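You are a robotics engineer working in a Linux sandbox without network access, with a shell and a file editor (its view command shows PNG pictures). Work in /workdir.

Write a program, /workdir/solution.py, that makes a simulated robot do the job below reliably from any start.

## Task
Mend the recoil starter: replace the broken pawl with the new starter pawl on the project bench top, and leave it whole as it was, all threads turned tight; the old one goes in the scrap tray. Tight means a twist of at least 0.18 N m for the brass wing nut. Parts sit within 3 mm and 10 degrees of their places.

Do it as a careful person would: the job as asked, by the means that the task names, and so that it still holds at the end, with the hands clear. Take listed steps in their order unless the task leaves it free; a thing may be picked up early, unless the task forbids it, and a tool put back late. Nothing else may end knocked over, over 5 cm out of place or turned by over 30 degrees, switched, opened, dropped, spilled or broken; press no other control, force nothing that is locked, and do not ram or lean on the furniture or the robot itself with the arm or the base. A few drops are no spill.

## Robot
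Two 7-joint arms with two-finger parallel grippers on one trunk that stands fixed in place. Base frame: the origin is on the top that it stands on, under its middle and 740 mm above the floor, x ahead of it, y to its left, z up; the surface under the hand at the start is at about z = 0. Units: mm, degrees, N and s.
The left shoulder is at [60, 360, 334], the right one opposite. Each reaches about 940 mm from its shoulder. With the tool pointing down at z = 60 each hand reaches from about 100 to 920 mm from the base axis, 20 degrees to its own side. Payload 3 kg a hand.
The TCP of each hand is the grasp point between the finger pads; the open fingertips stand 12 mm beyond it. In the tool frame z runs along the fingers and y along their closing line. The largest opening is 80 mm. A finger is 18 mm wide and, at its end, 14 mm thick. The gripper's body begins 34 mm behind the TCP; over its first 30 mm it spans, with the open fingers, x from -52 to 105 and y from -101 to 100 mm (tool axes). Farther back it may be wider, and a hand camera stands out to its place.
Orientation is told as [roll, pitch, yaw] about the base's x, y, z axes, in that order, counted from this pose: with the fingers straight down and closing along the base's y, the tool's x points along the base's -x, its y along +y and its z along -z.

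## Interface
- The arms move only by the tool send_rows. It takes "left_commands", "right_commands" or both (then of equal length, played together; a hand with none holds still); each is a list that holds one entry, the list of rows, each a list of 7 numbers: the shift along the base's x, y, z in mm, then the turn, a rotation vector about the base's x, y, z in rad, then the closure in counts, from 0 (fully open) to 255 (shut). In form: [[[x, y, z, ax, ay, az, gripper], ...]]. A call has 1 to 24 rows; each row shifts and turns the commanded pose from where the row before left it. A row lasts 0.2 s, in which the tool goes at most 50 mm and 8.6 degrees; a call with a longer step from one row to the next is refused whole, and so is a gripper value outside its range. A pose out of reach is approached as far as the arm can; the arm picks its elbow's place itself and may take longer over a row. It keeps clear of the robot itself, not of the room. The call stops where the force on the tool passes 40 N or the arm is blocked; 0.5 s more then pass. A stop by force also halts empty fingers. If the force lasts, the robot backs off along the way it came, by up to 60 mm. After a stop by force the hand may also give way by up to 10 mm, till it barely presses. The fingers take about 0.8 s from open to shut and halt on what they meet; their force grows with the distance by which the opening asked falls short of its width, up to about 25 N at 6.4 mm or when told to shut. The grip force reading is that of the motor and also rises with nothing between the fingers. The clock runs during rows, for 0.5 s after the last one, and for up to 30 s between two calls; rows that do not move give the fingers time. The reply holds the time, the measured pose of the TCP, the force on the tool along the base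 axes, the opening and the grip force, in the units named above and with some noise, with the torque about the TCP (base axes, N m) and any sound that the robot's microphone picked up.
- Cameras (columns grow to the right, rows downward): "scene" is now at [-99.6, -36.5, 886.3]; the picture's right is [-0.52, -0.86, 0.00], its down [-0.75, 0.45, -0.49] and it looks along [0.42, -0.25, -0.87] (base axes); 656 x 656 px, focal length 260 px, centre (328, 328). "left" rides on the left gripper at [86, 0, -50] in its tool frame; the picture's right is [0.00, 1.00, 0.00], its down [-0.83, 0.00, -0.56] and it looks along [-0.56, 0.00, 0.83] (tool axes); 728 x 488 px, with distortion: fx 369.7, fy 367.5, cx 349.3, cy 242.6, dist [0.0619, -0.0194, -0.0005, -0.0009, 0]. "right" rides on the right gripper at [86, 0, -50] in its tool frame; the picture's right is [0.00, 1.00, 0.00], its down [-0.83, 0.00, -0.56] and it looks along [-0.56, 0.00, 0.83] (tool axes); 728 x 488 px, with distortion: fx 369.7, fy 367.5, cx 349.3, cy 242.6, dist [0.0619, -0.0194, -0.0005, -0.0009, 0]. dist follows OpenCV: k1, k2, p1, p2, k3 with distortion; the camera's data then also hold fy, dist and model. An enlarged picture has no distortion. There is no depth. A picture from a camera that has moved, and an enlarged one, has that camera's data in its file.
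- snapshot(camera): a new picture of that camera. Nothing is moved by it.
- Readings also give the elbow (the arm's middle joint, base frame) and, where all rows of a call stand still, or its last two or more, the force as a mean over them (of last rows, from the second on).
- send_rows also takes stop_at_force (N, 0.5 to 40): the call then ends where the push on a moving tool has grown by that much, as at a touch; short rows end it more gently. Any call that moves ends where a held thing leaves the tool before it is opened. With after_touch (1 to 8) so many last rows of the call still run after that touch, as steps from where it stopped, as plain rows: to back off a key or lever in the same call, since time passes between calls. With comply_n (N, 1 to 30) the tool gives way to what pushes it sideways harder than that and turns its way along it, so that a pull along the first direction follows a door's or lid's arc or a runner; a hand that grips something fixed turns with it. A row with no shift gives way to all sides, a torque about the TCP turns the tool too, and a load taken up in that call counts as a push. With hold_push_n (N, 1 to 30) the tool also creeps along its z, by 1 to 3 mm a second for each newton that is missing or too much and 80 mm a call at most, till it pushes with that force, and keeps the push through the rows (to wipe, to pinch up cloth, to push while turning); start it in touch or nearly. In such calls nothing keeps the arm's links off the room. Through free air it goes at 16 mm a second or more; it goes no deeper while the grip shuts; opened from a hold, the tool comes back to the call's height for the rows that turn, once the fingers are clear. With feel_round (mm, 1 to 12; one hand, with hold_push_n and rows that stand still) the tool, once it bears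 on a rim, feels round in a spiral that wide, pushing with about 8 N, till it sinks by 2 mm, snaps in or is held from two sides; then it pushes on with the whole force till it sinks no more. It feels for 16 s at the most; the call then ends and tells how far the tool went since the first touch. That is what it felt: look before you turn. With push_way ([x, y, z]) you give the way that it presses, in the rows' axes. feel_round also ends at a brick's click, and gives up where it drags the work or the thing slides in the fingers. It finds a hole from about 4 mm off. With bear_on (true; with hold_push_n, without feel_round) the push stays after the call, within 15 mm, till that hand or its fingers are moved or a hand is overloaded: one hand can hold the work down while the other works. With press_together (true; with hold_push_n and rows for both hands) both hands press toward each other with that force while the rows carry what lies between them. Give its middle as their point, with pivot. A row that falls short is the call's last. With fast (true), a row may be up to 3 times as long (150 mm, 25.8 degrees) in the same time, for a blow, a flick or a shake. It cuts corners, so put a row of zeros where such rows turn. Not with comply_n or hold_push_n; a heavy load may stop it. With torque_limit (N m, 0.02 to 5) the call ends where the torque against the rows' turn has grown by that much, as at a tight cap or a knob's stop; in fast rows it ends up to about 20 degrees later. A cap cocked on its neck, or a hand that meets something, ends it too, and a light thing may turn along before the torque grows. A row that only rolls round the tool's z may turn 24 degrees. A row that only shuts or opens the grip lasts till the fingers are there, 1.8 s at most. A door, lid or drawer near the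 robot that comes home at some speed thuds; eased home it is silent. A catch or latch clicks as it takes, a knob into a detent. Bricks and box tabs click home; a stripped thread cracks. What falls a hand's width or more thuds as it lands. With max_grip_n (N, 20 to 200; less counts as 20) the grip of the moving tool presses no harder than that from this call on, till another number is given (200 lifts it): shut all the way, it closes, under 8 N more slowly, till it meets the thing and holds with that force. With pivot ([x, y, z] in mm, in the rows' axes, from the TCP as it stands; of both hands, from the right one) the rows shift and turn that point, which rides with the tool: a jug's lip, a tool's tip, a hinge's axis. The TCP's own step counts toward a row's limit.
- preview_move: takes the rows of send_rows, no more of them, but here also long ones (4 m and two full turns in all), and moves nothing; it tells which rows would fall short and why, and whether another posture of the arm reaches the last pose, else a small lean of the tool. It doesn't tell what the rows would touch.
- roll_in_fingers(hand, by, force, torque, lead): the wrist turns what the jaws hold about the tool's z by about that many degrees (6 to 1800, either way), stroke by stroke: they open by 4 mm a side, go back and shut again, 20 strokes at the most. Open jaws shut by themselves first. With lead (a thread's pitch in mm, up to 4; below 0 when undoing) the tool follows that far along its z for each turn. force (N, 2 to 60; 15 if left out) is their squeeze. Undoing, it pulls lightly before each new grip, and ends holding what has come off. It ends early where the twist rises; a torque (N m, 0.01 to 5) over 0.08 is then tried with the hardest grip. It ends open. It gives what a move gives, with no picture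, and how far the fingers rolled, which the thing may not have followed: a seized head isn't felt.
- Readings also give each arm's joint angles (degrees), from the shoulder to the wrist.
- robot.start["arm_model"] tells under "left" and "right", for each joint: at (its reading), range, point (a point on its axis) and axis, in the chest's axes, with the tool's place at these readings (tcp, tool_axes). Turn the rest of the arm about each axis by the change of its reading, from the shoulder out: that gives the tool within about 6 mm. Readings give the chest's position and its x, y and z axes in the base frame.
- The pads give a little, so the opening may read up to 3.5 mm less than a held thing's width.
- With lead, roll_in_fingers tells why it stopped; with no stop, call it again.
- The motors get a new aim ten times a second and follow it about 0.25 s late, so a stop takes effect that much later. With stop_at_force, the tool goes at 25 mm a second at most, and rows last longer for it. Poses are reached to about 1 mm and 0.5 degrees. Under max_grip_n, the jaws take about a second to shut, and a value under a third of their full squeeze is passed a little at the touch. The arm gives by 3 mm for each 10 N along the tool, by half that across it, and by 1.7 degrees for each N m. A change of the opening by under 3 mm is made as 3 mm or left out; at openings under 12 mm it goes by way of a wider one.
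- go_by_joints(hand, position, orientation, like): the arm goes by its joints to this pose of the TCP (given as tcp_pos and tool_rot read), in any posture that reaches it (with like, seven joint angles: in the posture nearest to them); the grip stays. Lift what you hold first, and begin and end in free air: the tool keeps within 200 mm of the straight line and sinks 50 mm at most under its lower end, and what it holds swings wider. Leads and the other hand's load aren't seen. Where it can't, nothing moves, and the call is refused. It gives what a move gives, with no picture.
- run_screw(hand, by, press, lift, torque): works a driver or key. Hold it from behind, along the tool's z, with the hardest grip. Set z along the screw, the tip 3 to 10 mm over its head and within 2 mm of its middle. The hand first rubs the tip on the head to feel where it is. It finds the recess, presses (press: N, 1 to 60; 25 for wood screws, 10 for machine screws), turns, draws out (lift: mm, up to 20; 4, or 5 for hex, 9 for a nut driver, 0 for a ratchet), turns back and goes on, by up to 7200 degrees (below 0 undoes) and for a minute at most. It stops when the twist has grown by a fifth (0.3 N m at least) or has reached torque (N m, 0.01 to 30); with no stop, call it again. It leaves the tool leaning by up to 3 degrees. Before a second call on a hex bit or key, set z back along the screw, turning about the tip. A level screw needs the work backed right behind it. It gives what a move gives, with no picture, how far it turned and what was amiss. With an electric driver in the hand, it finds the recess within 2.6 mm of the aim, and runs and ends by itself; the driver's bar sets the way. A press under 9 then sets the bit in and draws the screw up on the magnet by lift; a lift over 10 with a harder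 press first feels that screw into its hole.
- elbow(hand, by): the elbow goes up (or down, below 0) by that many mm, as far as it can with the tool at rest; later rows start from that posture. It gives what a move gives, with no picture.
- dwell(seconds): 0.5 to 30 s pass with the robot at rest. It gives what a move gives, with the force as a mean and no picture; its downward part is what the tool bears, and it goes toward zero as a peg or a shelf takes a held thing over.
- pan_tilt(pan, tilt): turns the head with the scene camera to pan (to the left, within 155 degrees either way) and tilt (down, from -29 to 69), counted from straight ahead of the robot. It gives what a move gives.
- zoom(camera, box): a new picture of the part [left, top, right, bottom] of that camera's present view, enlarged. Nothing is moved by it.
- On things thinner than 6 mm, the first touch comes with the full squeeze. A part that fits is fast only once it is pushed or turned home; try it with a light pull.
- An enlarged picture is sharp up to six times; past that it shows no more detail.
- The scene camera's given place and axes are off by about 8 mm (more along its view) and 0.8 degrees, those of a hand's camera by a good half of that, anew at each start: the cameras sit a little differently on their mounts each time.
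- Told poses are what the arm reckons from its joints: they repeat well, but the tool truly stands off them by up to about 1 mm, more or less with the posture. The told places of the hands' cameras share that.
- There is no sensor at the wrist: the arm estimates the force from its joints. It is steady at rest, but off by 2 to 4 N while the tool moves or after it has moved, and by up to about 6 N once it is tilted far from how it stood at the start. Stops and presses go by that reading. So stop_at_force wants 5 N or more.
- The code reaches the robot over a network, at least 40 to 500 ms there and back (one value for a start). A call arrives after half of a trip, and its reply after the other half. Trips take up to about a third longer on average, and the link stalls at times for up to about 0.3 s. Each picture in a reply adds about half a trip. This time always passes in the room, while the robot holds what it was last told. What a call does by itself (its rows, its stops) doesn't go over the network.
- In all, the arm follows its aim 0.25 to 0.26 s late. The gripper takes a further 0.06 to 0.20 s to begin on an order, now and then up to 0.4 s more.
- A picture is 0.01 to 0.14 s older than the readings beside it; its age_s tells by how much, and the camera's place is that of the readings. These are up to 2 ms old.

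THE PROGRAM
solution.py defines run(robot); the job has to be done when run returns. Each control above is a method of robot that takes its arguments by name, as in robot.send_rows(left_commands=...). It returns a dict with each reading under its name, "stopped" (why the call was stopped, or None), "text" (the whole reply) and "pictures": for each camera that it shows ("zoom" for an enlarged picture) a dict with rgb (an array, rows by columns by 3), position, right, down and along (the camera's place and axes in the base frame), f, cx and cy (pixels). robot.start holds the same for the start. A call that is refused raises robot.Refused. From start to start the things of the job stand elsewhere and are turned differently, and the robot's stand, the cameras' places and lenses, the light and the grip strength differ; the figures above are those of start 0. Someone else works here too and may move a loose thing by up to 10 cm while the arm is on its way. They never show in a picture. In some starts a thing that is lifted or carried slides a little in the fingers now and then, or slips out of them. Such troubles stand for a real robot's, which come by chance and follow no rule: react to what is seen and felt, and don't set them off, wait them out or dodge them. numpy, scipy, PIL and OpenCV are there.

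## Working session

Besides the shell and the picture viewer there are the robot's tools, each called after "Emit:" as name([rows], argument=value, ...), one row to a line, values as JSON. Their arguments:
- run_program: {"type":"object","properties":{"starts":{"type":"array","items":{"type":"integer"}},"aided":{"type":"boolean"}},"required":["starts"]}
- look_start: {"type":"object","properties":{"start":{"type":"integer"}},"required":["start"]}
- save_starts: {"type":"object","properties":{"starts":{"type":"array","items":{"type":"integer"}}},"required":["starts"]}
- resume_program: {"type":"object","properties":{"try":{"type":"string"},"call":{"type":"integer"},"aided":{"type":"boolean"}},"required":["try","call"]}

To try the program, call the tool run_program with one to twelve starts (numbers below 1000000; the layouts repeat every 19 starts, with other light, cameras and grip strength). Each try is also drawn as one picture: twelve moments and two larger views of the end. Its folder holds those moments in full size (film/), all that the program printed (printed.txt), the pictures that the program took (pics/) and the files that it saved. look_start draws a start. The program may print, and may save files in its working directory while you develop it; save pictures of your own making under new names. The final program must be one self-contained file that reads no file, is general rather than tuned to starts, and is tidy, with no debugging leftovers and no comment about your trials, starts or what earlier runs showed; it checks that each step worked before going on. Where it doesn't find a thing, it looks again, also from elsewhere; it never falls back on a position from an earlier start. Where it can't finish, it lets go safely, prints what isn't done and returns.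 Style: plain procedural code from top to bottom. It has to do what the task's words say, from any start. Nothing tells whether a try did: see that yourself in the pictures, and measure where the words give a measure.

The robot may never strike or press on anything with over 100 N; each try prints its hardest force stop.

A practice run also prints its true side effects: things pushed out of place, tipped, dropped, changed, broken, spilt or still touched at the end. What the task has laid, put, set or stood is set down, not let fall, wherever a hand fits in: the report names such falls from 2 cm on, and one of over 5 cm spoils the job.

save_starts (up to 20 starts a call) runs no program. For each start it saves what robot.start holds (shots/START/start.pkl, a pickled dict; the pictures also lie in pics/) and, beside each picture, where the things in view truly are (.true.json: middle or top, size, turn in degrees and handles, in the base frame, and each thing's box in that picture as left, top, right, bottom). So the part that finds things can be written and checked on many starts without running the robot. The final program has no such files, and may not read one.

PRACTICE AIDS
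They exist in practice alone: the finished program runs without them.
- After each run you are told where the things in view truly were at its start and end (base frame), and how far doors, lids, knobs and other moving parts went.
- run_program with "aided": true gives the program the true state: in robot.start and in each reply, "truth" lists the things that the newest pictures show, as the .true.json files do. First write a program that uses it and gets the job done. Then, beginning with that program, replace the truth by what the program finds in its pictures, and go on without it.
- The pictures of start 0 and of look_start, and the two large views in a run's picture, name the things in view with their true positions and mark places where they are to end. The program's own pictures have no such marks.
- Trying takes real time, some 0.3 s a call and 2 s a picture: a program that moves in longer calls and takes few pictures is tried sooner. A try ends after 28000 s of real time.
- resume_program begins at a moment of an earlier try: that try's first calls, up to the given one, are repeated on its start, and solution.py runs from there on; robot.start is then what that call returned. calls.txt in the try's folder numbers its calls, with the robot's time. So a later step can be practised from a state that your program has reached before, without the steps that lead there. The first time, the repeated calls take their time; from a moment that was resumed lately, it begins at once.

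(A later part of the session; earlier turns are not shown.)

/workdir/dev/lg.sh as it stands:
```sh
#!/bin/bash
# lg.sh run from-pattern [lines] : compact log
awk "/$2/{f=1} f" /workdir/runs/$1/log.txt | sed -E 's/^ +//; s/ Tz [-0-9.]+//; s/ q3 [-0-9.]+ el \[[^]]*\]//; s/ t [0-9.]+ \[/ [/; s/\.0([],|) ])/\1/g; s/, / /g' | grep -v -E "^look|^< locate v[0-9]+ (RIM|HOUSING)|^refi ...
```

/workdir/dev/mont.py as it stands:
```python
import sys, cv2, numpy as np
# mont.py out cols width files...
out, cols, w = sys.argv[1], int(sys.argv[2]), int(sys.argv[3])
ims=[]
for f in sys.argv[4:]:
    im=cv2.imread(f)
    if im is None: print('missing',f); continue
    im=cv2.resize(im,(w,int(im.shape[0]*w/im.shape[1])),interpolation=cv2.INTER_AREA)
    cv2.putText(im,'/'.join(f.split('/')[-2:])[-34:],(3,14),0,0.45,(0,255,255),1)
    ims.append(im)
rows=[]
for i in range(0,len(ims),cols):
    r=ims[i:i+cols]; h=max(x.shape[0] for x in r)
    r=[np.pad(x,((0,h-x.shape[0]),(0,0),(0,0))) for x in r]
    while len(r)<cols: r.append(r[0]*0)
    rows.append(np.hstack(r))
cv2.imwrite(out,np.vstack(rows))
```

Emit:
run_program(starts=[8,2,1,3,5,7,9,11], aided=true)

```text
start 8: the program ran to its end; ended at 1065 s after 524 calls; force stops 0; side effects: none; picture: runs/029_start8/film.png
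truly, at the start (base frame, mm): recoil starter middle [383.0, -215.0, 44.0], turned -28.0 degrees; starter pawl middle [336.0, -190.0, 55.0], turned 152.0 degrees; guide plate middle [363.0, -205.0, 68.0], turned -28.0 degrees; starter pawl middle [174.0, -113.0, 18.0], turned -36.0 degrees; brass wing nut middle [363.0, -205.0, 83.0], turned -28.0 degrees; broken pawl middle [389.0, -223.0, 55.0], turned -28.0 degrees; scrap tray inside top [492.0, -447.0, 4.0], turned -35.0 degrees; scrap tray middle [492.0, -447.0, 15.0], turned -35.0 degrees; leaflet middle [636.0, -121.0, 133.0], turned -42.0 degrees; parts board middle [171.0, -118.0, 6.0], turned -36.0 degrees
truly, at the end (base frame, mm): recoil starter middle [383.0, -215.0, 44.0], turned -27.0 degrees; starter pawl middle [336.0, -191.0, 55.0], turned 153.0 degrees; guide plate middle [363.0, -205.0, 68.0], turned 141.0 degrees; brass wing nut middle [363.0, -205.0, 83.0], turned 155.0 degrees; broken pawl middle [496.0, -447.0, 10.0], turned 174.0 degrees; scrap tray inside top [492.0, -447.0, 4.0], turned -35.0 degrees; scrap tray middle [492.0, -447.0, 15.0], turned -35.0 degrees; leaflet middle [636.0, -121.0, 133.0], turned -42.0 degrees
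The wing nut is tight, at about 0.55 N m.
Done: the new pawl is in, the starter is closed and the broken pawl lies in the scrap tray.

start 2: the program ran to its end; ended at 873 s after 443 calls; force stops 0; side effects: none; picture: runs/029_start2/film.png
truly, at the start (base frame, mm): recoil starter middle [391.0, -205.0, 44.0], turned -68.0 degrees; guide plate middle [383.0, -185.0, 68.0], turned -68.0 degrees; starter pawl middle [152.0, -124.0, 18.0], turned -66.0 degrees; brass wing nut middle [383.0, -185.0, 83.0], turned -68.0 degrees; broken pawl middle [390.0, -215.0, 55.0], turned -68.0 degrees; scrap tray inside top [493.0, -466.0, 4.0], turned -44.0 degrees; scrap tray middle [493.0, -466.0, 15.0], turned -44.0 degrees; leaflet middle [636.0, -113.0, 133.0], turned -45.0 degrees
truly, at the end (base frame, mm): recoil starter middle [391.0, -205.0, 44.0], turned -68.0 degrees; starter pawl middle [371.0, -156.0, 55.0], turned 112.0 degrees; guide plate middle [383.0, -184.0, 68.0], turned -69.0 degrees; brass wing nut middle [383.0, -184.0, 83.0], turned -59.0 degrees; broken pawl middle [492.0, -467.0, 10.0], turned 178.0 degrees; scrap tray inside top [493.0, -466.0, 4.0], turned -44.0 degrees; scrap tray middle [493.0, -466.0, 15.0], turned -44.0 degrees; leaflet middle [636.0, -113.0, 133.0], turned -45.0 degrees
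The wing nut is tight, at about 0.34 N m.
Done: the new pawl is in, the starter is closed and the broken pawl lies in the scrap tray.

start 1: the program ran to its end; ended at 808 s after 312 calls; force stops 4, the hardest at 43 N; side effects: none; picture: runs/029_start1/film.png
truly, at the start (base frame, mm): recoil starter middle [368.0, -237.0, 44.0], turned -74.0 degrees; starter pawl middle [353.0, -187.0, 55.0], turned 106.0 degrees; guide plate middle [362.0, -216.0, 68.0], turned -74.0 degrees; starter pawl middle [168.0, -109.0, 18.0], turned -48.0 degrees; brass wing nut middle [362.0, -216.0, 83.0], turned -74.0 degrees; scrap tray inside top [507.0, -456.0, 4.0], turned -44.0 degrees; leaflet middle [663.0, -147.0, 133.0], turned -43.0 degrees; scrap tray middle [507.0, -456.0, 15.0], turned -44.0 degrees
truly, at the end (base frame, mm): recoil starter middle [368.0, -237.0, 44.0], turned -74.0 degrees; starter pawl middle [353.0, -187.0, 55.0], turned 106.0 degrees; guide plate middle [363.0, -216.0, 68.0], turned -74.0 degrees; brass wing nut middle [304.0, -116.0, 17.0], turned 120.0 degrees; broken pawl middle [210.0, -10.0, 6.0], turned -86.0 degrees; scrap tray inside top [507.0, -456.0, 4.0], turned -44.0 degrees; leaflet middle [693.0, -134.0, 133.0], turned -45.0 degrees; parts board middle [164.0, -113.0, 6.0], turned -48.0 degrees; scrap tray middle [507.0, -456.0, 15.0], turned -44.0 degrees
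Stopped, as the left arm's way is barred. Not done: close the starter, scrap the broken pawl.

start 3: the program ran to its end; ended at 2581 s after 795 calls; force stops 0; side effects: none; picture: runs/029_start3/film.png
truly, at the start (base frame, mm): recoil starter middle [295.0, -317.0, 44.0], turned -68.0 degrees; starter pawl middle [275.0, -268.0, 55.0], turned 112.0 degrees; guide plate middle [287.0, -297.0, 68.0], turned -68.0 degrees; starter pawl middle [146.0, -118.0, 18.0], turned -43.0 degrees; brass wing nut middle [287.0, -297.0, 83.0], turned -68.0 degrees; scrap tray inside top [516.0, -455.0, 4.0], turned -41.0 degrees; leaflet middle [694.0, -171.0, 133.0], turned -40.0 degrees; scrap tray middle [516.0, -455.0, 15.0], turned -41.0 degrees
truly, at the end (base frame, mm): recoil starter middle [294.0, -317.0, 44.0], turned -68.0 degrees; starter pawl middle [275.0, -268.0, 55.0], turned 112.0 degrees; guide plate middle [208.0, -41.0, 6.0], turned -70.0 degrees; starter pawl middle [146.0, -118.0, 18.0], turned -43.0 degrees; brass wing nut middle [281.0, -100.0, 9.0], turned -85.0 degrees; broken pawl middle [306.0, -256.0, 60.0], turned -84.0 degrees; scrap tray inside top [516.0, -455.0, 4.0], turned -41.0 degrees; parts board middle [142.0, -123.0, 6.0], turned -43.0 degrees; scrap tray middle [516.0, -455.0, 15.0], turned -41.0 degrees; leaflet middle [694.0, -171.0, 133.0], turned -40.0 degrees
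Stopped, as the broken pawl can't be picked up. Not done: swap the pawl, close the starter, scrap the broken pawl.

start 5: the program ran to its end; ended at 1131 s after 626 calls; force stops 0; side effects: none; picture: runs/029_start5/film.png
truly, at the start (base frame, mm): recoil starter middle [347.0, -327.0, 44.0], turned -72.0 degrees; starter pawl middle [331.0, -276.0, 55.0], turned 108.0 degrees; guide plate middle [340.0, -306.0, 68.0], turned -72.0 degrees; starter pawl middle [205.0, -129.0, 18.0], turned -45.0 degrees; brass wing nut middle [340.0, -306.0, 83.0], turned -72.0 degrees; broken pawl middle [346.0, -337.0, 55.0], turned -72.0 degrees; scrap tray inside top [547.0, -489.0, 4.0], turned -14.0 degrees; leaflet middle [720.0, -208.0, 133.0], turned -43.0 degrees; scrap tray middle [547.0, -489.0, 15.0], turned -14.0 degrees
truly, at the end (base frame, mm): recoil starter middle [347.0, -327.0, 44.0], turned -73.0 degrees; starter pawl middle [331.0, -277.0, 55.0], turned 107.0 degrees; guide plate middle [341.0, -306.0, 68.0], turned 152.0 degrees; brass wing nut middle [340.0, -306.0, 83.0], turned -73.0 degrees; broken pawl middle [548.0, -488.0, 10.0], turned 141.0 degrees; scrap tray inside top [547.0, -489.0, 4.0], turned -14.0 degrees; scrap tray middle [547.0, -489.0, 15.0], turned -14.0 degrees; leaflet middle [720.0, -208.0, 133.0], turned -43.0 degrees
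The wing nut is tight, at about 0.52 N m.
Done: the new pawl is in, the starter is closed and the broken pawl lies in the scrap tray.

start 7: the program ran to its end; ended at 1219 s after 498 calls; force stops 0; side effects: none; picture: runs/029_start7/film.png
truly, at the start (base frame, mm): recoil starter middle [380.0, -254.0, 44.0], turned -44.0 degrees; starter pawl middle [342.0, -217.0, 55.0], turned 136.0 degrees; guide plate middle [364.0, -239.0, 68.0], turned -44.0 degrees; starter pawl middle [182.0, -112.0, 18.0], turned -43.0 degrees; brass wing nut middle [364.0, -239.0, 83.0], turned -44.0 degrees; broken pawl middle [383.0, -263.0, 55.0], turned -44.0 degrees; scrap tray inside top [511.0, -451.0, 4.0], turned -20.0 degrees; parts board middle [178.0, -116.0, 6.0], turned -43.0 degrees; scrap tray middle [511.0, -451.0, 15.0], turned -20.0 degrees; leaflet middle [705.0, -197.0, 133.0], turned -46.0 degrees
truly, at the end (base frame, mm): recoil starter middle [379.0, -254.0, 44.0], turned -45.0 degrees; starter pawl middle [341.0, -217.0, 55.0], turned 135.0 degrees; guide plate middle [364.0, -239.0, 68.0], turned -46.0 degrees; starter pawl middle [385.0, -260.0, 55.0], turned -46.0 degrees; brass wing nut middle [363.0, -239.0, 83.0], turned -43.0 degrees; broken pawl middle [511.0, -452.0, 9.0], turned 0.0 degrees; scrap tray inside top [511.0, -451.0, 4.0], turned -20.0 degrees; scrap tray middle [511.0, -451.0, 15.0], turned -20.0 degrees; leaflet middle [705.0, -197.0, 133.0], turned -46.0 degrees
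The wing nut is tight, at about 0.42 N m.
Done: the new pawl is in, the starter is closed and the broken pawl lies in the scrap tray.

start 9: the program ran to its end; ended at 1135 s after 593 calls; force stops 1, the hardest at 69 N; side effects: none; picture: runs/029_start9/film.png
truly, at the start (base frame, mm): recoil starter middle [319.0, -314.0, 44.0], turned -52.0 degrees; starter pawl middle [286.0, -273.0, 55.0], turned 128.0 degrees; guide plate middle [305.0, -297.0, 68.0], turned -52.0 degrees; starter pawl middle [214.0, -134.0, 18.0], turned -38.0 degrees; brass wing nut middle [305.0, -297.0, 83.0], turned -52.0 degrees; broken pawl middle [321.0, -324.0, 55.0], turned -52.0 degrees; scrap tray inside top [501.0, -452.0, 4.0], turned -54.0 degrees; leaflet middle [602.0, -121.0, 133.0], turned -52.0 degrees; scrap tray middle [501.0, -452.0, 15.0], turned -54.0 degrees; parts board middle [210.0, -138.0, 6.0], turned -38.0 degrees
truly, at the end (base frame, mm): recoil starter middle [323.0, -306.0, 44.0], turned -54.0 degrees; starter pawl middle [292.0, -263.0, 55.0], turned 126.0 degrees; guide plate middle [310.0, -289.0, 68.0], turned 55.0 degrees; brass wing nut middle [310.0, -289.0, 83.0], turned 136.0 degrees; broken pawl middle [504.0, -453.0, 10.0], turned 179.0 degrees; scrap tray inside top [501.0, -452.0, 4.0], turned -54.0 degrees; scrap tray middle [501.0, -452.0, 15.0], turned -54.0 degrees; leaflet middle [602.0, -121.0, 133.0], turned -52.0 degrees
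The wing nut is tight, at about 0.40 N m.
Done: the new pawl is in, the starter is closed and the broken pawl lies in the scrap tray.

start 11: the program ran to its end; ended at 1056 s after 575 calls; force stops 0; side effects: none; picture: runs/029_start11/film.png
truly, at the start (base frame, mm): recoil starter middle [420.0, -196.0, 44.0], turned -51.0 degrees; starter pawl middle [386.0, -155.0, 55.0], turned 129.0 degrees; guide plate middle [406.0, -179.0, 68.0], turned -51.0 degrees; starter pawl middle [148.0, -121.0, 18.0], turned -51.0 degrees; brass wing nut middle [406.0, -179.0, 83.0], turned -51.0 degrees; broken pawl middle [422.0, -205.0, 55.0], turned -51.0 degrees; scrap tray inside top [506.0, -456.0, 4.0], turned -70.0 degrees; leaflet middle [636.0, -113.0, 133.0], turned -45.0 degrees; scrap tray middle [506.0, -456.0, 15.0], turned -70.0 degrees
truly, at the end (base frame, mm): recoil starter middle [419.0, -195.0, 44.0], turned -51.0 degrees; starter pawl middle [385.0, -154.0, 55.0], turned 129.0 degrees; guide plate middle [405.0, -178.0, 68.0], turned -51.0 degrees; brass wing nut middle [405.0, -178.0, 83.0], turned 136.0 degrees; broken pawl middle [508.0, -456.0, 10.0], turned -6.0 degrees; scrap tray inside top [506.0, -456.0, 4.0], turned -70.0 degrees; scrap tray middle [506.0, -456.0, 15.0], turned -70.0 degrees; leaflet middle [636.0, -113.0, 133.0], turned -45.0 degrees
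The wing nut is tight, at about 0.35 N m.
Done: the new pawl is in, the starter is closed and the broken pawl lies in the scrap tray.
```

```bash
cd /workdir; for s in 8 2 1 3 5 7 9 11; do echo "$s: $(grep -h CHAOS runs/029_start$s/log.txt | sed -E "s/ *CHAOS //; s/[(),']//g; s/False/F/g; s/True/T/g" | tr '\n' ';')"; done; dev/lg.sh 029_start1 "CHAOS .'wing nut', True" 60 200 | grep -v in_reach | cut -c1-210; grep -n '!!' runs/029_start9/log.txt | grep -v "as much as" | sed -E 's/^([0-9]+): +/\1 /' | cut -c1-300
```

```text
8: wing nut F F r 57;guide plate F F r 124;broken pawl F F r 167;wing nut T F r 52;
2: wing nut F F r 11;
1: broken pawl F F r 160;guide plate T F r 152;wing nut T F r 72;
3: broken pawl F F r 50;
5: guide plate F F r 39;new pawl T F r 95;guide plate T F r 154;wing nut T F r 31;broken pawl F T r 38;
7: wing nut F F r 25;broken pawl F F r 49;wing nut T F r 20;
9: wing nut F F r 43;guide plate F F r 89;guide plate T F r 87;wing nut T F r 28;
11: wing nut F F r 120;broken pawl F F r 129;new pawl T F r 114;
CHAOS ('wing nut' True False) r 72
send#232 l 2 [336.3 -171.2 121.6] [0.1 0.2 -48.4] F [-1.7 -1.3 -1.3] w 26 
TRUTH brass wing nut [304 -116 17] 120 147
send#233 l 1 [336.3 -171.2 121.6] [0.1 0.2 -48.4] F [-1.8 -1.3 -1.3] w 0 
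< lower_onto  = False 
> let_go left
send#234 l 1 [336.3 -171.2 121.5] [0.1 0.2 -48.4] F [-1.8 -1.4 -1.3] w 48.5 
send#235 l 3 [336.6 -171.9 156.8] [0.1 0 -48.4] F [-1 -0.2 -0.3] w 48.5 
> seek left wing nut
send#237 l 6 [327.6 -151.7 190.1] [0 -0.3 -64.8] F [-0.9 -0.7 -1.3] w 80 
< match_part v57 wing nut (302.8 -113.7 6.5|-60.1 t2) 14 = [0.52 (303.6 -115 0.6|-61.5 t4.9)]
< match_part v58 wing nut (416.1 -332.6 6.8|-119.6 t5.5) 14 = [0.24 (393.5 -280.7 57.6|36.6 t90)]
< match_part v59 wing nut (336 -170.6 106.3|-50.4 t0.3) 14 = [0.17 (343.5 -185.7 82.6|74.2 t90)]
< match_part v60 wing nut (390.5 -274.8 64.5|32.5 t91.6) 14 = [0.25 (393.7 -280.1 57.6|34.7 t90)]
< match_part v61 wing nut (504.8 -89.1 15.2|48.2 t92.7) 14 = [0.28 (500 -88.2 20.6|48.7 t89.2)]
< match_part v62 wing nut (452.9 -74.9 14.7|67.7 t90.1) 14 = [0.35 (435.7 -71.4 28.6|78.2 t89.2)]
send#246 l 21 [356.3 -171.8 190.2] [-0.3 0.1 174.9] F [-1.5 -1.3 -0.7] w 80 
< match_part v64 wing nut (336 -170.6 106.3|-50.4 t0.3) 14 = [0.24 (255.2 -155.7 33.6|-34.6 t133)]
< match_part v65 wing nut (300.8 -111.4 23.8|-42.4 t173) 14 = [0.33 (303 -103.4 8.6|-32.4 t89.2)]
< match_part v66 wing nut (385.9 -312.3 14.9|-53.8 t82.7) 14 = [0.31 (388 -294.2 57.6|116 t89.2)]
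< match_part v67 wing nut (365.9 -335.4 19.4|-116.3 t134.3) 14 = [0.23 (387.4 -305.9 57.6|-120.3 t90)]
< match_part v68 wing nut (353.5 -335.3 14.8|20.9 t87.3) 14 = [0.09 (371.1 -326.1 33.6|-119.1 t133)]
< match_both wing nut [[v57 [[0.52 (303.6 -115 0.6|-61.5 t4.9)] [0.52 (303.5 -114.4 0.1|-60.9 t0)] [0.51 (302.6 -110.8 30.1|-61.3 t172)] [0.49 (302.3 -109.7 37.7|-61.3 t171.6)] [0.47 (302.8 -113 18.1|
send#254 l 24 [316.1 -163.5 190.3] [0 -0.1 -20.2] F [-1.3 0.2 -0.3] w 80 
< match_part v70 wing nut (425.1 -326.4 6|-119.4 t0.9) 14 = [0.29 (394.6 -287.1 57.6|17.1 t90)]
< match_part v71 wing nut (336 -170.6 106.3|-50.4 t0.3) 14 = [0.15 (378.3 -162.9 87.6|-64.8 t133)]
< match_part v72 wing nut (449.9 -75.4 14.6|73.2 t84.5) 14 = [0.33 (438.3 -77.7 28.6|72.3 t90)]
< match_part v73 wing nut (248.5 -158.8 14.8|77.4 t92.7) 14 = [0.24 (246.9 -169.3 28.6|104.9 t90)]
< match_both wing nut [[v57 [[0.52 (303.6 -115 0.6|-61.5 t4.9)] [0.52 (303.5 -114.4 0.1|-60.9 t0)] [0.51 (302.6 -110.8 30.1|-61.3 t172)] [0.49 (302.3 -109.7 37.7|-61.3 t171.6)] [0.47 (302.8 -113 18.1|
< match_both wing nut [[v65 [[0.33 (303 -103.4 8.6|-32.4 t89.2)] [0.29 (298.3 -119.2 13.6|151.2 t133)] [0.28 (309.3 -106.6 20.6|-30.8 t89.2)] [0.27 (306.4 -122.9 25.5|150.5 t133)] [0.27 (309.4 -106.5 
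send#260 l 2 [316 -163 199.9] [-0.1 -0.1 -20.2] F [-3.1 -0.1 -0.6] w 80 
send#261 l 11 [320.3 -130.7 250.6] [0.4 0.4 -69.6] F [-1 -0.4 -1.8] w 80 
< match_part v75 wing nut (302.3 -114.3 7.6|-60.3 t6.8) 14 = [0.59 (302.2 -110.6 30|-61.9 t169.4)]
< match_part v76 wing nut (394.2 -282.4 54.8|64.3 t2.4) 14 = [0.30 (403.8 -293.9 62.5|-163.7 t133)]
< match_part v77 wing nut (336 -170.6 106.3|-50.4 t0.3) 14 = [0.21 (336.8 -188.1 82.6|94.4 t89.2)]
< match_part v78 wing nut (285.3 -123.8 14.7|112.8 t93.9) 14 = [0.64 (302.5 -112.9 18.2|118.2 t169.1)]
< match_part v79 wing nut (240.8 -154 14.8|72.6 t90.7) 14 = [0.34 (252.9 -153.5 8.6|56.1 t89.2)]
< match_both wing nut [[v57 [[0.52 (303.6 -115 0.6|-61.5 t4.9)] [0.52 (303.5 -114.4 0.1|-60.9 t0)] [0.51 (302.6 -110.8 30.1|-61.3 t172)] [0.49 (302.3 -109.7 37.7|-61.3 t171.6)] [0.47 (302.8 -113 18.1|
< match_both wing nut [[v65 [[0.33 (303 -103.4 8.6|-32.4 t89.2)] [0.29 (298.3 -119.2 13.6|151.2 t133)] [0.28 (309.3 -106.6 20.6|-30.8 t89.2)] [0.27 (306.4 -122.9 25.5|150.5 t133)] [0.27 (309.4 -106.5 
< match_both wing nut [[v72 [[0.33 (438.3 -77.7 28.6|72.3 t90)] [0.33 (445.3 -75.8 20.6|72.5 t90)] [0.32 (455.9 -72.6 8.6|70.8 t90)] [0.31 (439.8 -76 28.6|76.6 t89.2)] [0.30 (445.3 -75.3 20.4|71.3 t83
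send#268 l 2 [320.4 -130.8 250.6] [0.4 0.4 -69.6] F [-1 -0.4 -1.9] w 80 
send#269 l 11 [299.6 -220.1 249] [-0.3 -0.2 -10.3] F [-2.9 0.4 -1.7] w 80 
< match_part v81 wing nut (302.5 -112.9 18.2|118.2 t169.1) 14 = [0.37 (301.7 -130.3 20.6|152 t90)]
< match_part v82 wing nut (569.1 -67.3 6.1|-66.5 t7.2) 14 = [0.77 (564.8 -67.8 12.1|-72.5 t6.2)]
< match_both wing nut [[v57 [[0.52 (303.6 -115 0.6|-61.5 t4.9)] [0.52 (303.5 -114.4 0.1|-60.9 t0)] [0.51 (302.6 -110.8 30.1|-61.3 t172)] [0.49 (302.3 -109.7 37.7|-61.3 t171.6)] [0.47 (302.8 -113 18.1|
< match_both wing nut [[v65 [[0.33 (303 -103.4 8.6|-32.4 t89.2)] [0.29 (298.3 -119.2 13.6|151.2 t133)] [0.28 (309.3 -106.6 20.6|-30.8 t89.2)] [0.27 (306.4 -122.9 25.5|150.5 t133)] [0.27 (309.4 -106.5 
< match_both wing nut [[v72 [[0.33 (438.3 -77.7 28.6|72.3 t90)] [0.33 (445.3 -75.8 20.6|72.5 t90)] [0.32 (455.9 -72.6 8.6|70.8 t90)] [0.31 (439.8 -76 28.6|76.6 t89.2)] [0.30 (445.3 -75.3 20.4|71.3 t83
< match_both wing nut [[v78 [[0.64 (302.5 -112.9 18.2|118.2 t169.1)] [0.55 (302.8 -115.9 0.5|117.8 t6.9)] [0.52 (302.6 -113.9 11.7|118.3 t9.8)] [0.51 (302.9 -115 0|118.7 t0)] [0.50 (301.9 -109.1 37.7|
send#273 l 2 [299.5 -220.1 249] [-0.3 -0.2 -10.3] F [-3 0.5 -1.6] w 80 
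send#274 l 10 [240.2 -59.4 220.6] [0.1 -0.1 -59.9] F [-1.2 0.5 -0.6] w 80 
< match_part v84 wing nut (564.8 -67.8 12.1|-72.5 t6.2) 14 = [0.21 (552 -71.2 12|-140.6 t0)]
< match_part v85 wing nut (306 -117 7.1|-55.7 t5.7) 14 = [0.52 (299.4 -109.4 20.6|-55.5 t7.5)]
< match_part v86 wing nut (397.6 -275.9 54.8|-2.4 t4.9) 14 = [0.39 (377.8 -249.8 82.6|126 t90)]
< match_part v87 wing nut (450.6 -73.6 5.8|-60.4 t3.2) 14 = [0.27 (453 -73.1 20.6|53.7 t89.2)]
< match_part v88 wing nut (336 -170.6 106.3|-50.4 t0.3) 14 = [0.15 (351.2 -210.1 90.1|-99.2 t90)]
< match_part v89 wing nut (310.1 -177.4 19|78.3 t131.3) 14 = [0.26 (304.5 -166.8 34|88.4 t131.4)]
< match_part v90 wing nut (286.8 -123.9 13.7|123.9 t89.2) 14 = [0.47 (299.2 -109.1 20.8|124.1 t6.3)]
1519 send#568 r 1 t 1092.5 [252.1, 19.9, 23.3] [-0.2, -0.1, 95.1] F [-1.3, 0.8, -0.7] Tz -0.18 w 0.0 q3 144.7 el [35.9, -141.9, 576.0] !! stopped in row 1 (right hand): the force on the tool passed its limit at 69 N (the readings are from after the stop); the commanded pose is now the measured one
```

```bash
cd /workdir && R=runs/029_start1; python dev/mont.py pics/m1.png 3 500 $R/v056.png $R/v057.png $R/v065.png $R/v078.png $R/v080.png $R/v082.png; dev/lg.sh 029_start1 "match_part v90" 80 200 | grep -v -E "in_reach|match_both|match_part" | cut -c1-190 | head -24; sed -n 1505,1522p runs/029_start9/log.txt | sed -E 's/^ +//' | cut -c1-170
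```

```text
send#284 l 2 [240.2 -59.5 220.5] [0.1 -0.1 -59.9] F [-1.2 0.6 -0.5] w 80 
send#285 l 15 [330.3 -100.6 220.9] [-0.3 0.2 -149.7] F [-1.7 -0.2 -1.5] w 80 
send#291 l 2 [330.3 -100.6 220.9] [-0.2 0.2 -149.7] F [-1.7 -0.3 -1.6] w 80 
send#292 l 9 [249.7 19.9 219.9] [0.1 0.1 169.7] F [-1.5 -0.7 -0.5] w 80 
< seek  = None (564.8 -67.8 12.1|-72.5 t6.2)
> pick_up left wing nut
< choose_grasp left wing nut [] = [(563.2 -67.2 27.6|-72.5 t0) 48 17.20] 
send#300 l 27 [512.2 -65.8 108.5] [6.7 -0.6 -89.9] F [-3.8 -4.3 1.6] w 48 !! stopped in row 23 (left hand): the force on the tool passed its limit at 43 N (the readings are from after the st
TRUTH leaflet [695 -130 135] -45 2
send#301 l 2 [511.3 -63.7 134.3] [5.2 -0.7 -89.6] F [-1.3 -0.5 -1.6] w 48 
TRUTH leaflet [693 -133 133] -45 0
> set_elbow left
> go_by_joints left [511.30 -63.70 134.30] [5.20 -0.70 -89.60] [39.17 27.70 4.13 115.30 -9.00 35.10]
< go_by_joints  = True 
send#303 l 7 [521.8 -70.1 126.2] [5.8 -0.9 -86] F [-4.5 -0.1 1] w 48 !! stopped in row 4 (left hand): the force on the tool passed its limit at 40 N (the readings are from after the stop); t
send#304 l 2 [522.5 -69.5 145.6] [5 -0.9 -85.9] F [-1.2 -0.7 -0.8] w 48 
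> set_elbow left
send#305 l 6 [526.1 -70 137.9] [4.6 -0.7 -84.6] F [-2.2 -1 -0.4] w 48 !! stopped in row 3 (left hand): the force on the tool passed its limit at 40 N (the readings are from after the stop); 
send#306 l 2 [526.3 -69.9 158.4] [4.4 -0.7 -84.6] F [-1.9 0.5 -0.5] w 48 
> set_elbow left
send#307 l 6 [536.1 -74.6 139.6] [5.8 -0.5 -81.6] F [-3 -1.5 1.7] w 48 !! stopped in row 4 (left hand): the force on the tool passed its limit at 40 N (the readings are from after the stop);
TRUTH leaflet [696 -131 135] -45 2
send#308 l 2 [536.6 -74.1 159.7] [5 -0.7 -81.3] F [-2.3 -0.6 -2] w 48 
TRUTH leaflet [693 -134 133] -45 0
> pick_up right broken pawl
< in_reach right (250.9 20.5 18.4|94.3 t0.0) = True 
< choose_grasp right broken pawl [] = [(250.9 20.5 18.4|94.3 t0.0) 36 22.20] 
send#563 r 35 t 1085.5 [250.5, 20.3, 58.0] [0.1, 0.2, 94.2] F [0.0, 0.8, 1.1] Tz -0.22 w 35.6 q3 139.7 el [43.9, -176.3, 602.9] 
> see_part right broken pawl
look v116 right (250.5 20.3 58.0|94.2 t0.2)
< locate v116 STUMP (254.9 20.8 0.1|-85.7 t0.1) 12 30 = [0.89 (255.0 20.4 0.1|-84.6 t0.1)] 
< see_part  = True (255.0 20.4 0.1|-84.6 t0.1)
< in_reach right (251.0 20.1 18.4|95.4 t0.0) = True 
< choose_grasp right broken pawl [] = [(251.0 20.1 18.4|95.4 t0.0) 36 22.20] 
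> close_on right broken pawl (255.0 20.4 0.1|-84.6 t0.1) [(251.0 20.1 18.4|95.4 t0.0) 36 22.20]
send#566 r 3 t 1087.2 [250.8, 19.7, 42.7] [-0.2, -0.2, 95.1] F [0.4, 1.0, -0.2] Tz -0.13 w 35.6 q3 144.2 el [46.0, -162.9, 593.9] 
send#567 r 19 t 1091.6 [251.5, 19.6, 18.2] [-0.2, -0.2, 95.1] F [-1.4, 1.6, 0.6] Tz -0.04 w 35.6 q3 146.1 el [37.0, -138.0, 573.0] 
< lower right 18.43 = -0.23 
send#568 r 1 t 1092.5 [252.1, 19.9, 23.3] [-0.2, -0.1, 95.1] F [-1.3, 0.8, -0.7] Tz -0.18 w 0.0 q3 144.7 el [35.9, -141.9, 576.0] !! stopped in row 1 (right hand): the fo
TRUTH broken pawl [262.0, 18.0, 5.0] -111.0 0
send#569 r 1 t 1093.8 [252.0, 19.9, 23.3] [-0.2, -0.2, 95.1] F [-1.5, 0.5, 0.1] Tz -0.2 w 36.0 q3 144.8 el [35.9, -141.9, 576.0] 
send#570 r 2 t 1094.8 [251.9, 20.2, 53.6] [-0.2, -0.2, 95.1] F [0.1, 0.0, 0.1] Tz -0.12 w 36.0 q3 137.2 el [32.1, -167.1, 596.0] 
```

View /workdir/pics/m1.png

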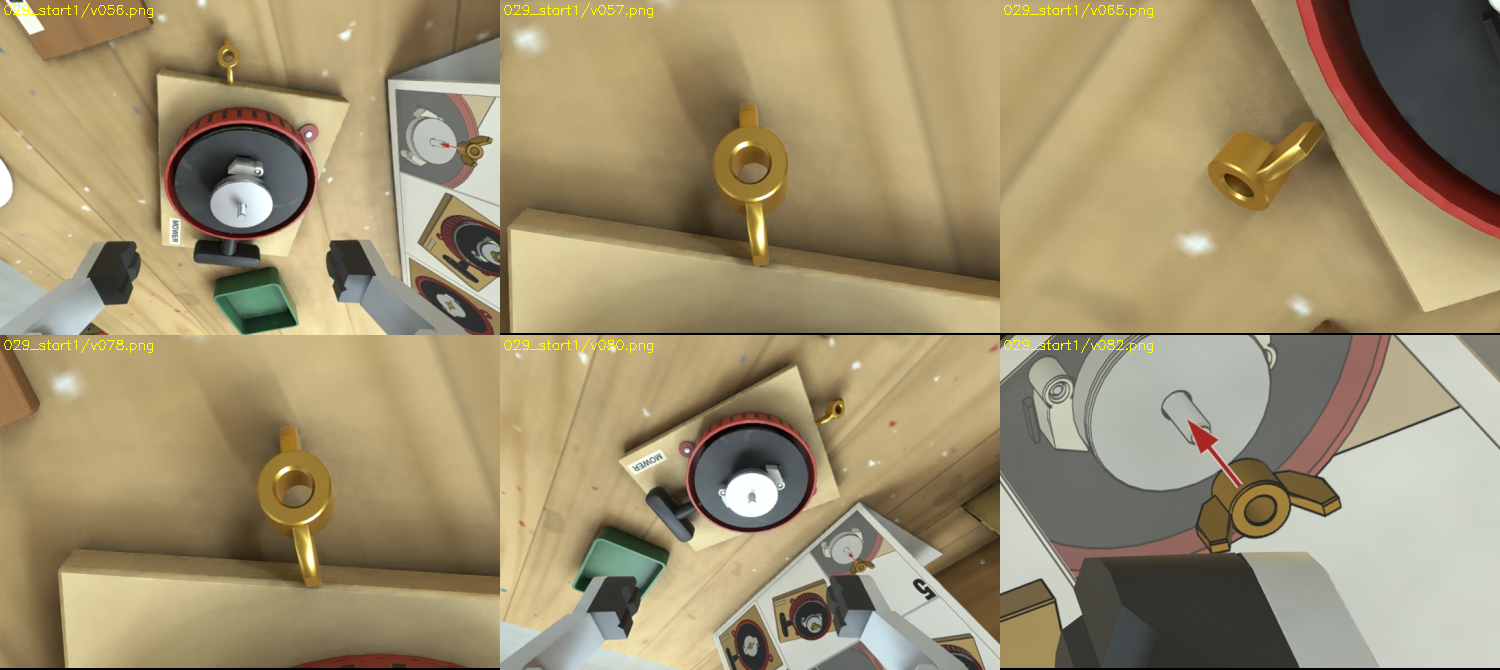

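```bash
cd /workdir && for f in runs/02[2-9]_*/log.txt; do awk -v f=$f '/> close_on right/{g=1} g&&/send#[0-9]+ r 1 /{print f, $0; g=0}' $f; done | sed -E 's/runs.//; s/.log.txt +send#[0-9]+ r 1 t [0-9.]+//; s/ F \[[^]]*\] Tz [-0-9.]+//; s/!!.*limit/!!/' | cut -c1-130 | head -50; grep -n "56[6-9] " runs/029_start9/calls.txt | head -5
```

```text
024_start12 [280.4, 22.1, 18.4] [-0.1, 0.3, 95.2] w 21.8 q3 145.9 el [52.0, -133.2, 568.1] 
024_start29 [180.5, 11.2, 18.8] [0.3, 0.1, 95.2] w 21.6 q3 144.1 el [-5.1, -156.2, 580.8] 
024_start3 [282.0, 30.0, 17.7] [0.0, -0.2, 95.4] w 21.8 q3 147.4 el [57.1, -131.1, 567.0] 
024_start33 [281.9, 59.5, 18.4] [0.2, 0.0, 97.1] w 21.4 q3 147.2 el [54.0, -123.0, 559.0] 
024_start5 [279.2, 32.1, 18.8] [-0.1, 0.0, 94.8] w 21.7 q3 146.2 el [50.8, -131.0, 566.0] 
024_start6 [280.4, -1.9, 18.2] [0.0, 0.1, -5.7] w 21.5 q3 141.3 el [39.0, -133.1, 568.2] 
024_start7 [281.2, 39.2, 17.8] [0.2, 0.1, 91.5] w 21.6 q3 145.0 el [48.0, -126.1, 562.0] 
026_start15 [279.4, 49.7, 18.5] [-0.4, 0.1, 60.2] w 21.6 q3 147.2 el [53.0, -127.1, 562.0] 
026_start15 [283.4, 35.0, 18.4] [0.2, -0.3, 79.2] w 21.7 q3 36.1 el [269.0, -253.1, 560.9] 
026_start18 [280.4, 19.9, 17.9] [0.1, -0.1, 91.1] w 21.4 q3 145.3 el [50.0, -132.0, 568.1] 
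027_start17 [201.6, -0.1, 18.9] [0.0, 0.0, 5.2] w 21.4 q3 142.6 el [1.1, -153.0, 579.9] 
027_start19 [191.6, 8.3, 18.2] [0.1, 0.3, 90.2] w 21.8 q3 144.8 el [3.0, -153.9, 581.1] 
027_start4 [281.7, 50.9, 18.1] [0.0, -0.2, 95.5] w 22.0 q3 35.8 el [269.1, -244.0, 557.1] 
029_start11 [208.7, -30.5, 18.5] [-0.2, 0.4, 88.2] w 21.3 q3 25.2 el [214.9, -241.0, 595.8] 
029_start2 [257.3, 18.5, 18.0] [0.1, -0.2, 106.9] w 21.8 q3 147.8 el [47.0, -139.3, 574.1] 
029_start5 [279.6, 22.6, 18.7] [0.1, -0.1, 94.8] w 21.9 q3 34.0 el [259.9, -251.9, 568.0] 
029_start5 [336.4, -257.2, 62.0] [-0.2, -0.2, 70.0] w 20.9 q3 135.2 el [137.1, -289.2, 643.0] 
029_start7 [276.6, 55.1, 14.3] [0.0, -0.1, -0.2] w 10.8 q3 139.3 el [17.9, -113.1, 543.8] 
029_start8 [210.1, -12.1, 19.2] [-0.2, -0.3, 98.9] w 21.4 q3 30.5 el [228.0, -243.0, 588.9] 
029_start9 [252.1, 19.9, 23.3] [-0.2, -0.1, 95.1] w 0.0 q3 144.7 el [35.9, -141.9, 576.0] !! at 69 N (the readings are from after 
029_start9 [265.0, 17.4, 18.0] [0.3, -0.2, 69.8] w 21.6 q3 143.0 el [33.8, -133.0, 568.0] 
566:566 1087.2 s send_rows
567:567 1091.6 s send_rows
568:568 1092.5 s send_rows
569:569 1093.8 s send_rows
```

```bash
cd /workdir && dev/lg.sh 029_start3 "CHAOS" 3000 150 | grep -v -E "in_reach|^send|^< lower|^< locate|match_both" | awk '!/match_part/ || $0 ~ /= \[0\.[5-9]/' | head -60
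```

```text
CHAOS ('broken pawl' False False) r 50
TRUTH broken pawl [306 -256 60] -84 90
> let_go left
> seek left broken pawl
< match_part v35 broken pawl (301.2 -362.5 55.1|-83.7 t4) 14 = [0.61 (316 -376.7 54.5|-157.6 t90)]
< match_part v38 broken pawl (322.7 -362.2 60.6|-4 t91.4) 14 = [0.62 (326.5 -373.5 54.5|-157.2 t90)]
< match_part v47 broken pawl (326.5 -373.5 54.5|-157.2 t90) 14 = [0.67 (323.1 -376.5 54.5|-153.2 t90)]
< match_part v50 broken pawl (330.2 -367.5 54.1|118 t6.9) 14 = [0.65 (323.1 -376.4 54.5|-152.3 t90)]
< match_part v53 broken pawl (323.1 -376.5 54.5|-153.2 t90) 14 = [0.61 (329.8 -373.8 54.5|-157.9 t90)]
< match_part v54 broken pawl (307.7 -258.1 54.8|-171.3 t4.1) 14 = [0.77 (313.5 -261.8 54.5|93.7 t90.3)]
< match_part v71 broken pawl (337.1 -363.3 60.2|-176.4 t87) 14 = [0.55 (334.9 -372.4 54.5|-160.7 t90)]
< seek  = None (313.5 -261.8 54.5|93.7 t90.3)
< set_down  = False 
> pick_up left broken pawl
< choose_grasp left broken pawl [] = [(307.3 -258.4 61.8|5.7 t0) 33.66 22.66] 
< see_part  = False 
> seek left broken pawl
< match_part v78 broken pawl (330.6 -420.1 5.8|24.8 t11.4) 14 = [0.62 (316.8 -379 54.5|-154.2 t90)]
< match_part v82 broken pawl (279.5 -250.4 6.3|-94.1 t5) 14 = [0.53 (299.2 -260.4 54.5|83.6 t90)]
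< match_part v84 broken pawl (316.8 -379 54.5|-154.2 t90) 14 = [0.68 (313.6 -382 54.5|-153.5 t90)]
< match_part v85 broken pawl (323.4 -363.4 55|115.5 t3.5) 14 = [0.69 (323.8 -377.7 54.5|-151.7 t90)]
< match_part v90 broken pawl (323.8 -377.7 54.5|-151.7 t90) 14 = [0.60 (319 -377 54.5|-157.7 t90)]
< match_part v91 broken pawl (307.4 -258.4 54.7|-171.3 t5) 14 = [0.76 (313.1 -262 54.3|95.6 t90.1)]
< match_part v102 broken pawl (327.5 -363 60.9|38.4 t94.3) 14 = [0.55 (335 -372.6 54.5|-160.4 t90)]
< seek  = None (313.1 -262 54.3|95.6 t90.1)
< choose_grasp left broken pawl [(307.3 -258.4 61.8|5.7 t0)] = [(312.8 -257.9 61.5|6.2 t0) 33.65 22.65] 
< see_part  = False 
> seek left broken pawl
< match_part v111 broken pawl (330.9 -419.7 6|25.2 t10.6) 14 = [0.65 (327.3 -375.3 54.5|-152 t90)]
< match_part v119 broken pawl (327.3 -375.3 54.5|-152 t90) 14 = [0.70 (313.6 -381.8 54.5|-150.9 t90)]
< match_part v120 broken pawl (324.1 -364.2 54.8|113 t1.9) 14 = [0.69 (324 -377.6 54.5|-153.7 t90)]
< match_part v125 broken pawl (313.6 -381.8 54.5|-150.9 t90) 14 = [0.62 (329.9 -373.5 54.5|-159 t90)]
< match_part v126 broken pawl (307.6 -257.9 54.9|-172.2 t5.3) 14 = [0.76 (302.5 -262 54.3|-86.3 t89.6)]
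< match_part v131 broken pawl (302.5 -262 54.3|-86.3 t89.6) 14 = [0.53 (308.9 -258 60|-157.9 t180)]
< match_part v136 broken pawl (336.6 -363.4 60.3|-160.3 t87.2) 14 = [0.55 (334.6 -372.7 54.5|-161.3 t90)]
< seek  = None (302.5 -262 54.3|-86.3 t89.6)
< choose_grasp left broken pawl [(307.3 -258.4 61.8|5.7 t0) (312.8 -257.9 61.5|6.2 t0)] = [(308 -258.2 61.6|-174.5 t0) 34.75 23.75] 
> set_elbow left
> go_by_joints left [308.90 -257.70 135.10] [0.10 0.10 -174.30] [46.43 35.80 19.37 99.90 -15.66 47.10]
< go_by_joints  = True 
< see_part  = False 
> seek left broken pawl
< match_part v145 broken pawl (332.3 -418.9 6|25.3 t9.3) 14 = [0.68 (315.2 -379.4 54.5|-157.9 t90)]
< match_part v153 broken pawl (315.2 -379.4 54.5|-157.9 t90) 14 = [0.65 (313.3 -382.1 54.5|-149.8 t90)]
< match_part v158 broken pawl (315.2 -379.4 54.5|-157.9 t90) 14 = [0.62 (328.9 -373.2 54.5|-160.6 t90)]
< match_part v159 broken pawl (307.4 -257.9 55.2|-171.6 t4.9) 14 = [0.79 (313.1 -261.9 54.6|93.8 t90.3)]
< match_part v170 broken pawl (336.8 -362.9 60|-160 t85.8) 14 = [0.55 (334.9 -372 54.5|-160.1 t90)]
< seek  = None (313.1 -261.9 54.6|93.8 t90.3)
< choose_grasp left broken pawl [(307.3 -258.4 61.8|5.7 t0) (312.8 -257.9 61.5|6.2 t0) (308 -258.2 61.6|-174.5 t0)] = [(306.9 -258.5 62|5.7 t0) 33.64 
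< see_part  = False 
> seek left broken pawl
< match_part v179 broken pawl (324.8 -369.8 59.6|-149.5 t79.9) 14 = [0.64 (327.4 -375.7 54.5|-153.8 t90)]
< match_part v186 broken pawl (327.4 -375.7 54.5|-153.8 t90) 14 = [0.68 (313.7 -382.3 54.5|-153.5 t90)]
< match_part v187 broken pawl (323.5 -363.7 54.8|114.6 t4.1) 14 = [0.69 (323.8 -378 54.5|-152 t90)]
< match_part v193 broken pawl (323.8 -378 54.5|-152 t90) 14 = [0.62 (319 -377.9 54.5|-153.7 t90)]
< match_part v194 broken pawl (307.3 -258.1 54.8|-171.1 t4.8) 14 = [0.77 (313.1 -261.8 54.8|93.2 t90.4)]
< match_part v201 broken pawl (313.1 -261.8 54.8|93.2 t90.4) 14 = [0.51 (309.3 -258.1 60|-157.8 t180)]
< match_part v207 broken pawl (327.7 -362.9 60.7|-18.7 t93.7) 14 = [0.52 (335.1 -371.7 54.5|-159.3 t90)]
< seek  = None (313.1 -261.8 54.8|93.2 t90.4)
< choose_grasp left broken pawl [(307.3 -258.4 61.8|5.7 t0) (312.8 -257.9 61.5|6.2 t0) (308 -258.2 61.6|-174.5 t0) (306.9 -258.5 62|5.7 t0)] = [(306.4
```

```bash
cd /workdir && R=runs/029_start3; grep -A3 "> see_part" $R/log.txt | grep "< locate" | tail -n +3 | head -6 | cut -c1-150; python dev/mont.py pics/m1.png 3 500 $R/v034.png $R/v035.png $R/v054.png $R/v076.png $R/v091.png $R/v109.png
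```

```text
        < locate v76 STUMP (313.5 -261.8 54.5|93.7 t90.3) 12 30 = [0.26 (323.9 -250.3 54.4|112.6 t90.3)] 
        < locate v109 STUMP (313.1 -262.0 54.3|95.6 t90.1) 12 30 = [0.37 (322.7 -262.2 54.3|96.0 t90.1)] 
        < locate v141 STUMP (302.5 -262.0 54.3|-86.3 t89.6) 12 30 = [0.43 (291.1 -265.1 54.4|-88.9 t89.6)] 
        < locate v176 STUMP (313.1 -261.9 54.6|93.8 t90.3) 12 30 = [0.25 (323.4 -250.4 54.6|112.3 t90.3)] 
        < locate v215 STUMP (313.1 -261.8 54.8|93.2 t90.4) 12 30 = [0.27 (307.4 -261.7 54.8|60.0 t90.4)] 
        < locate v248 STUMP (313.5 -261.6 54.4|93.9 t90.3) 12 30 = [0.40 (303.8 -268.5 54.5|90.4 t90.3)] 
```

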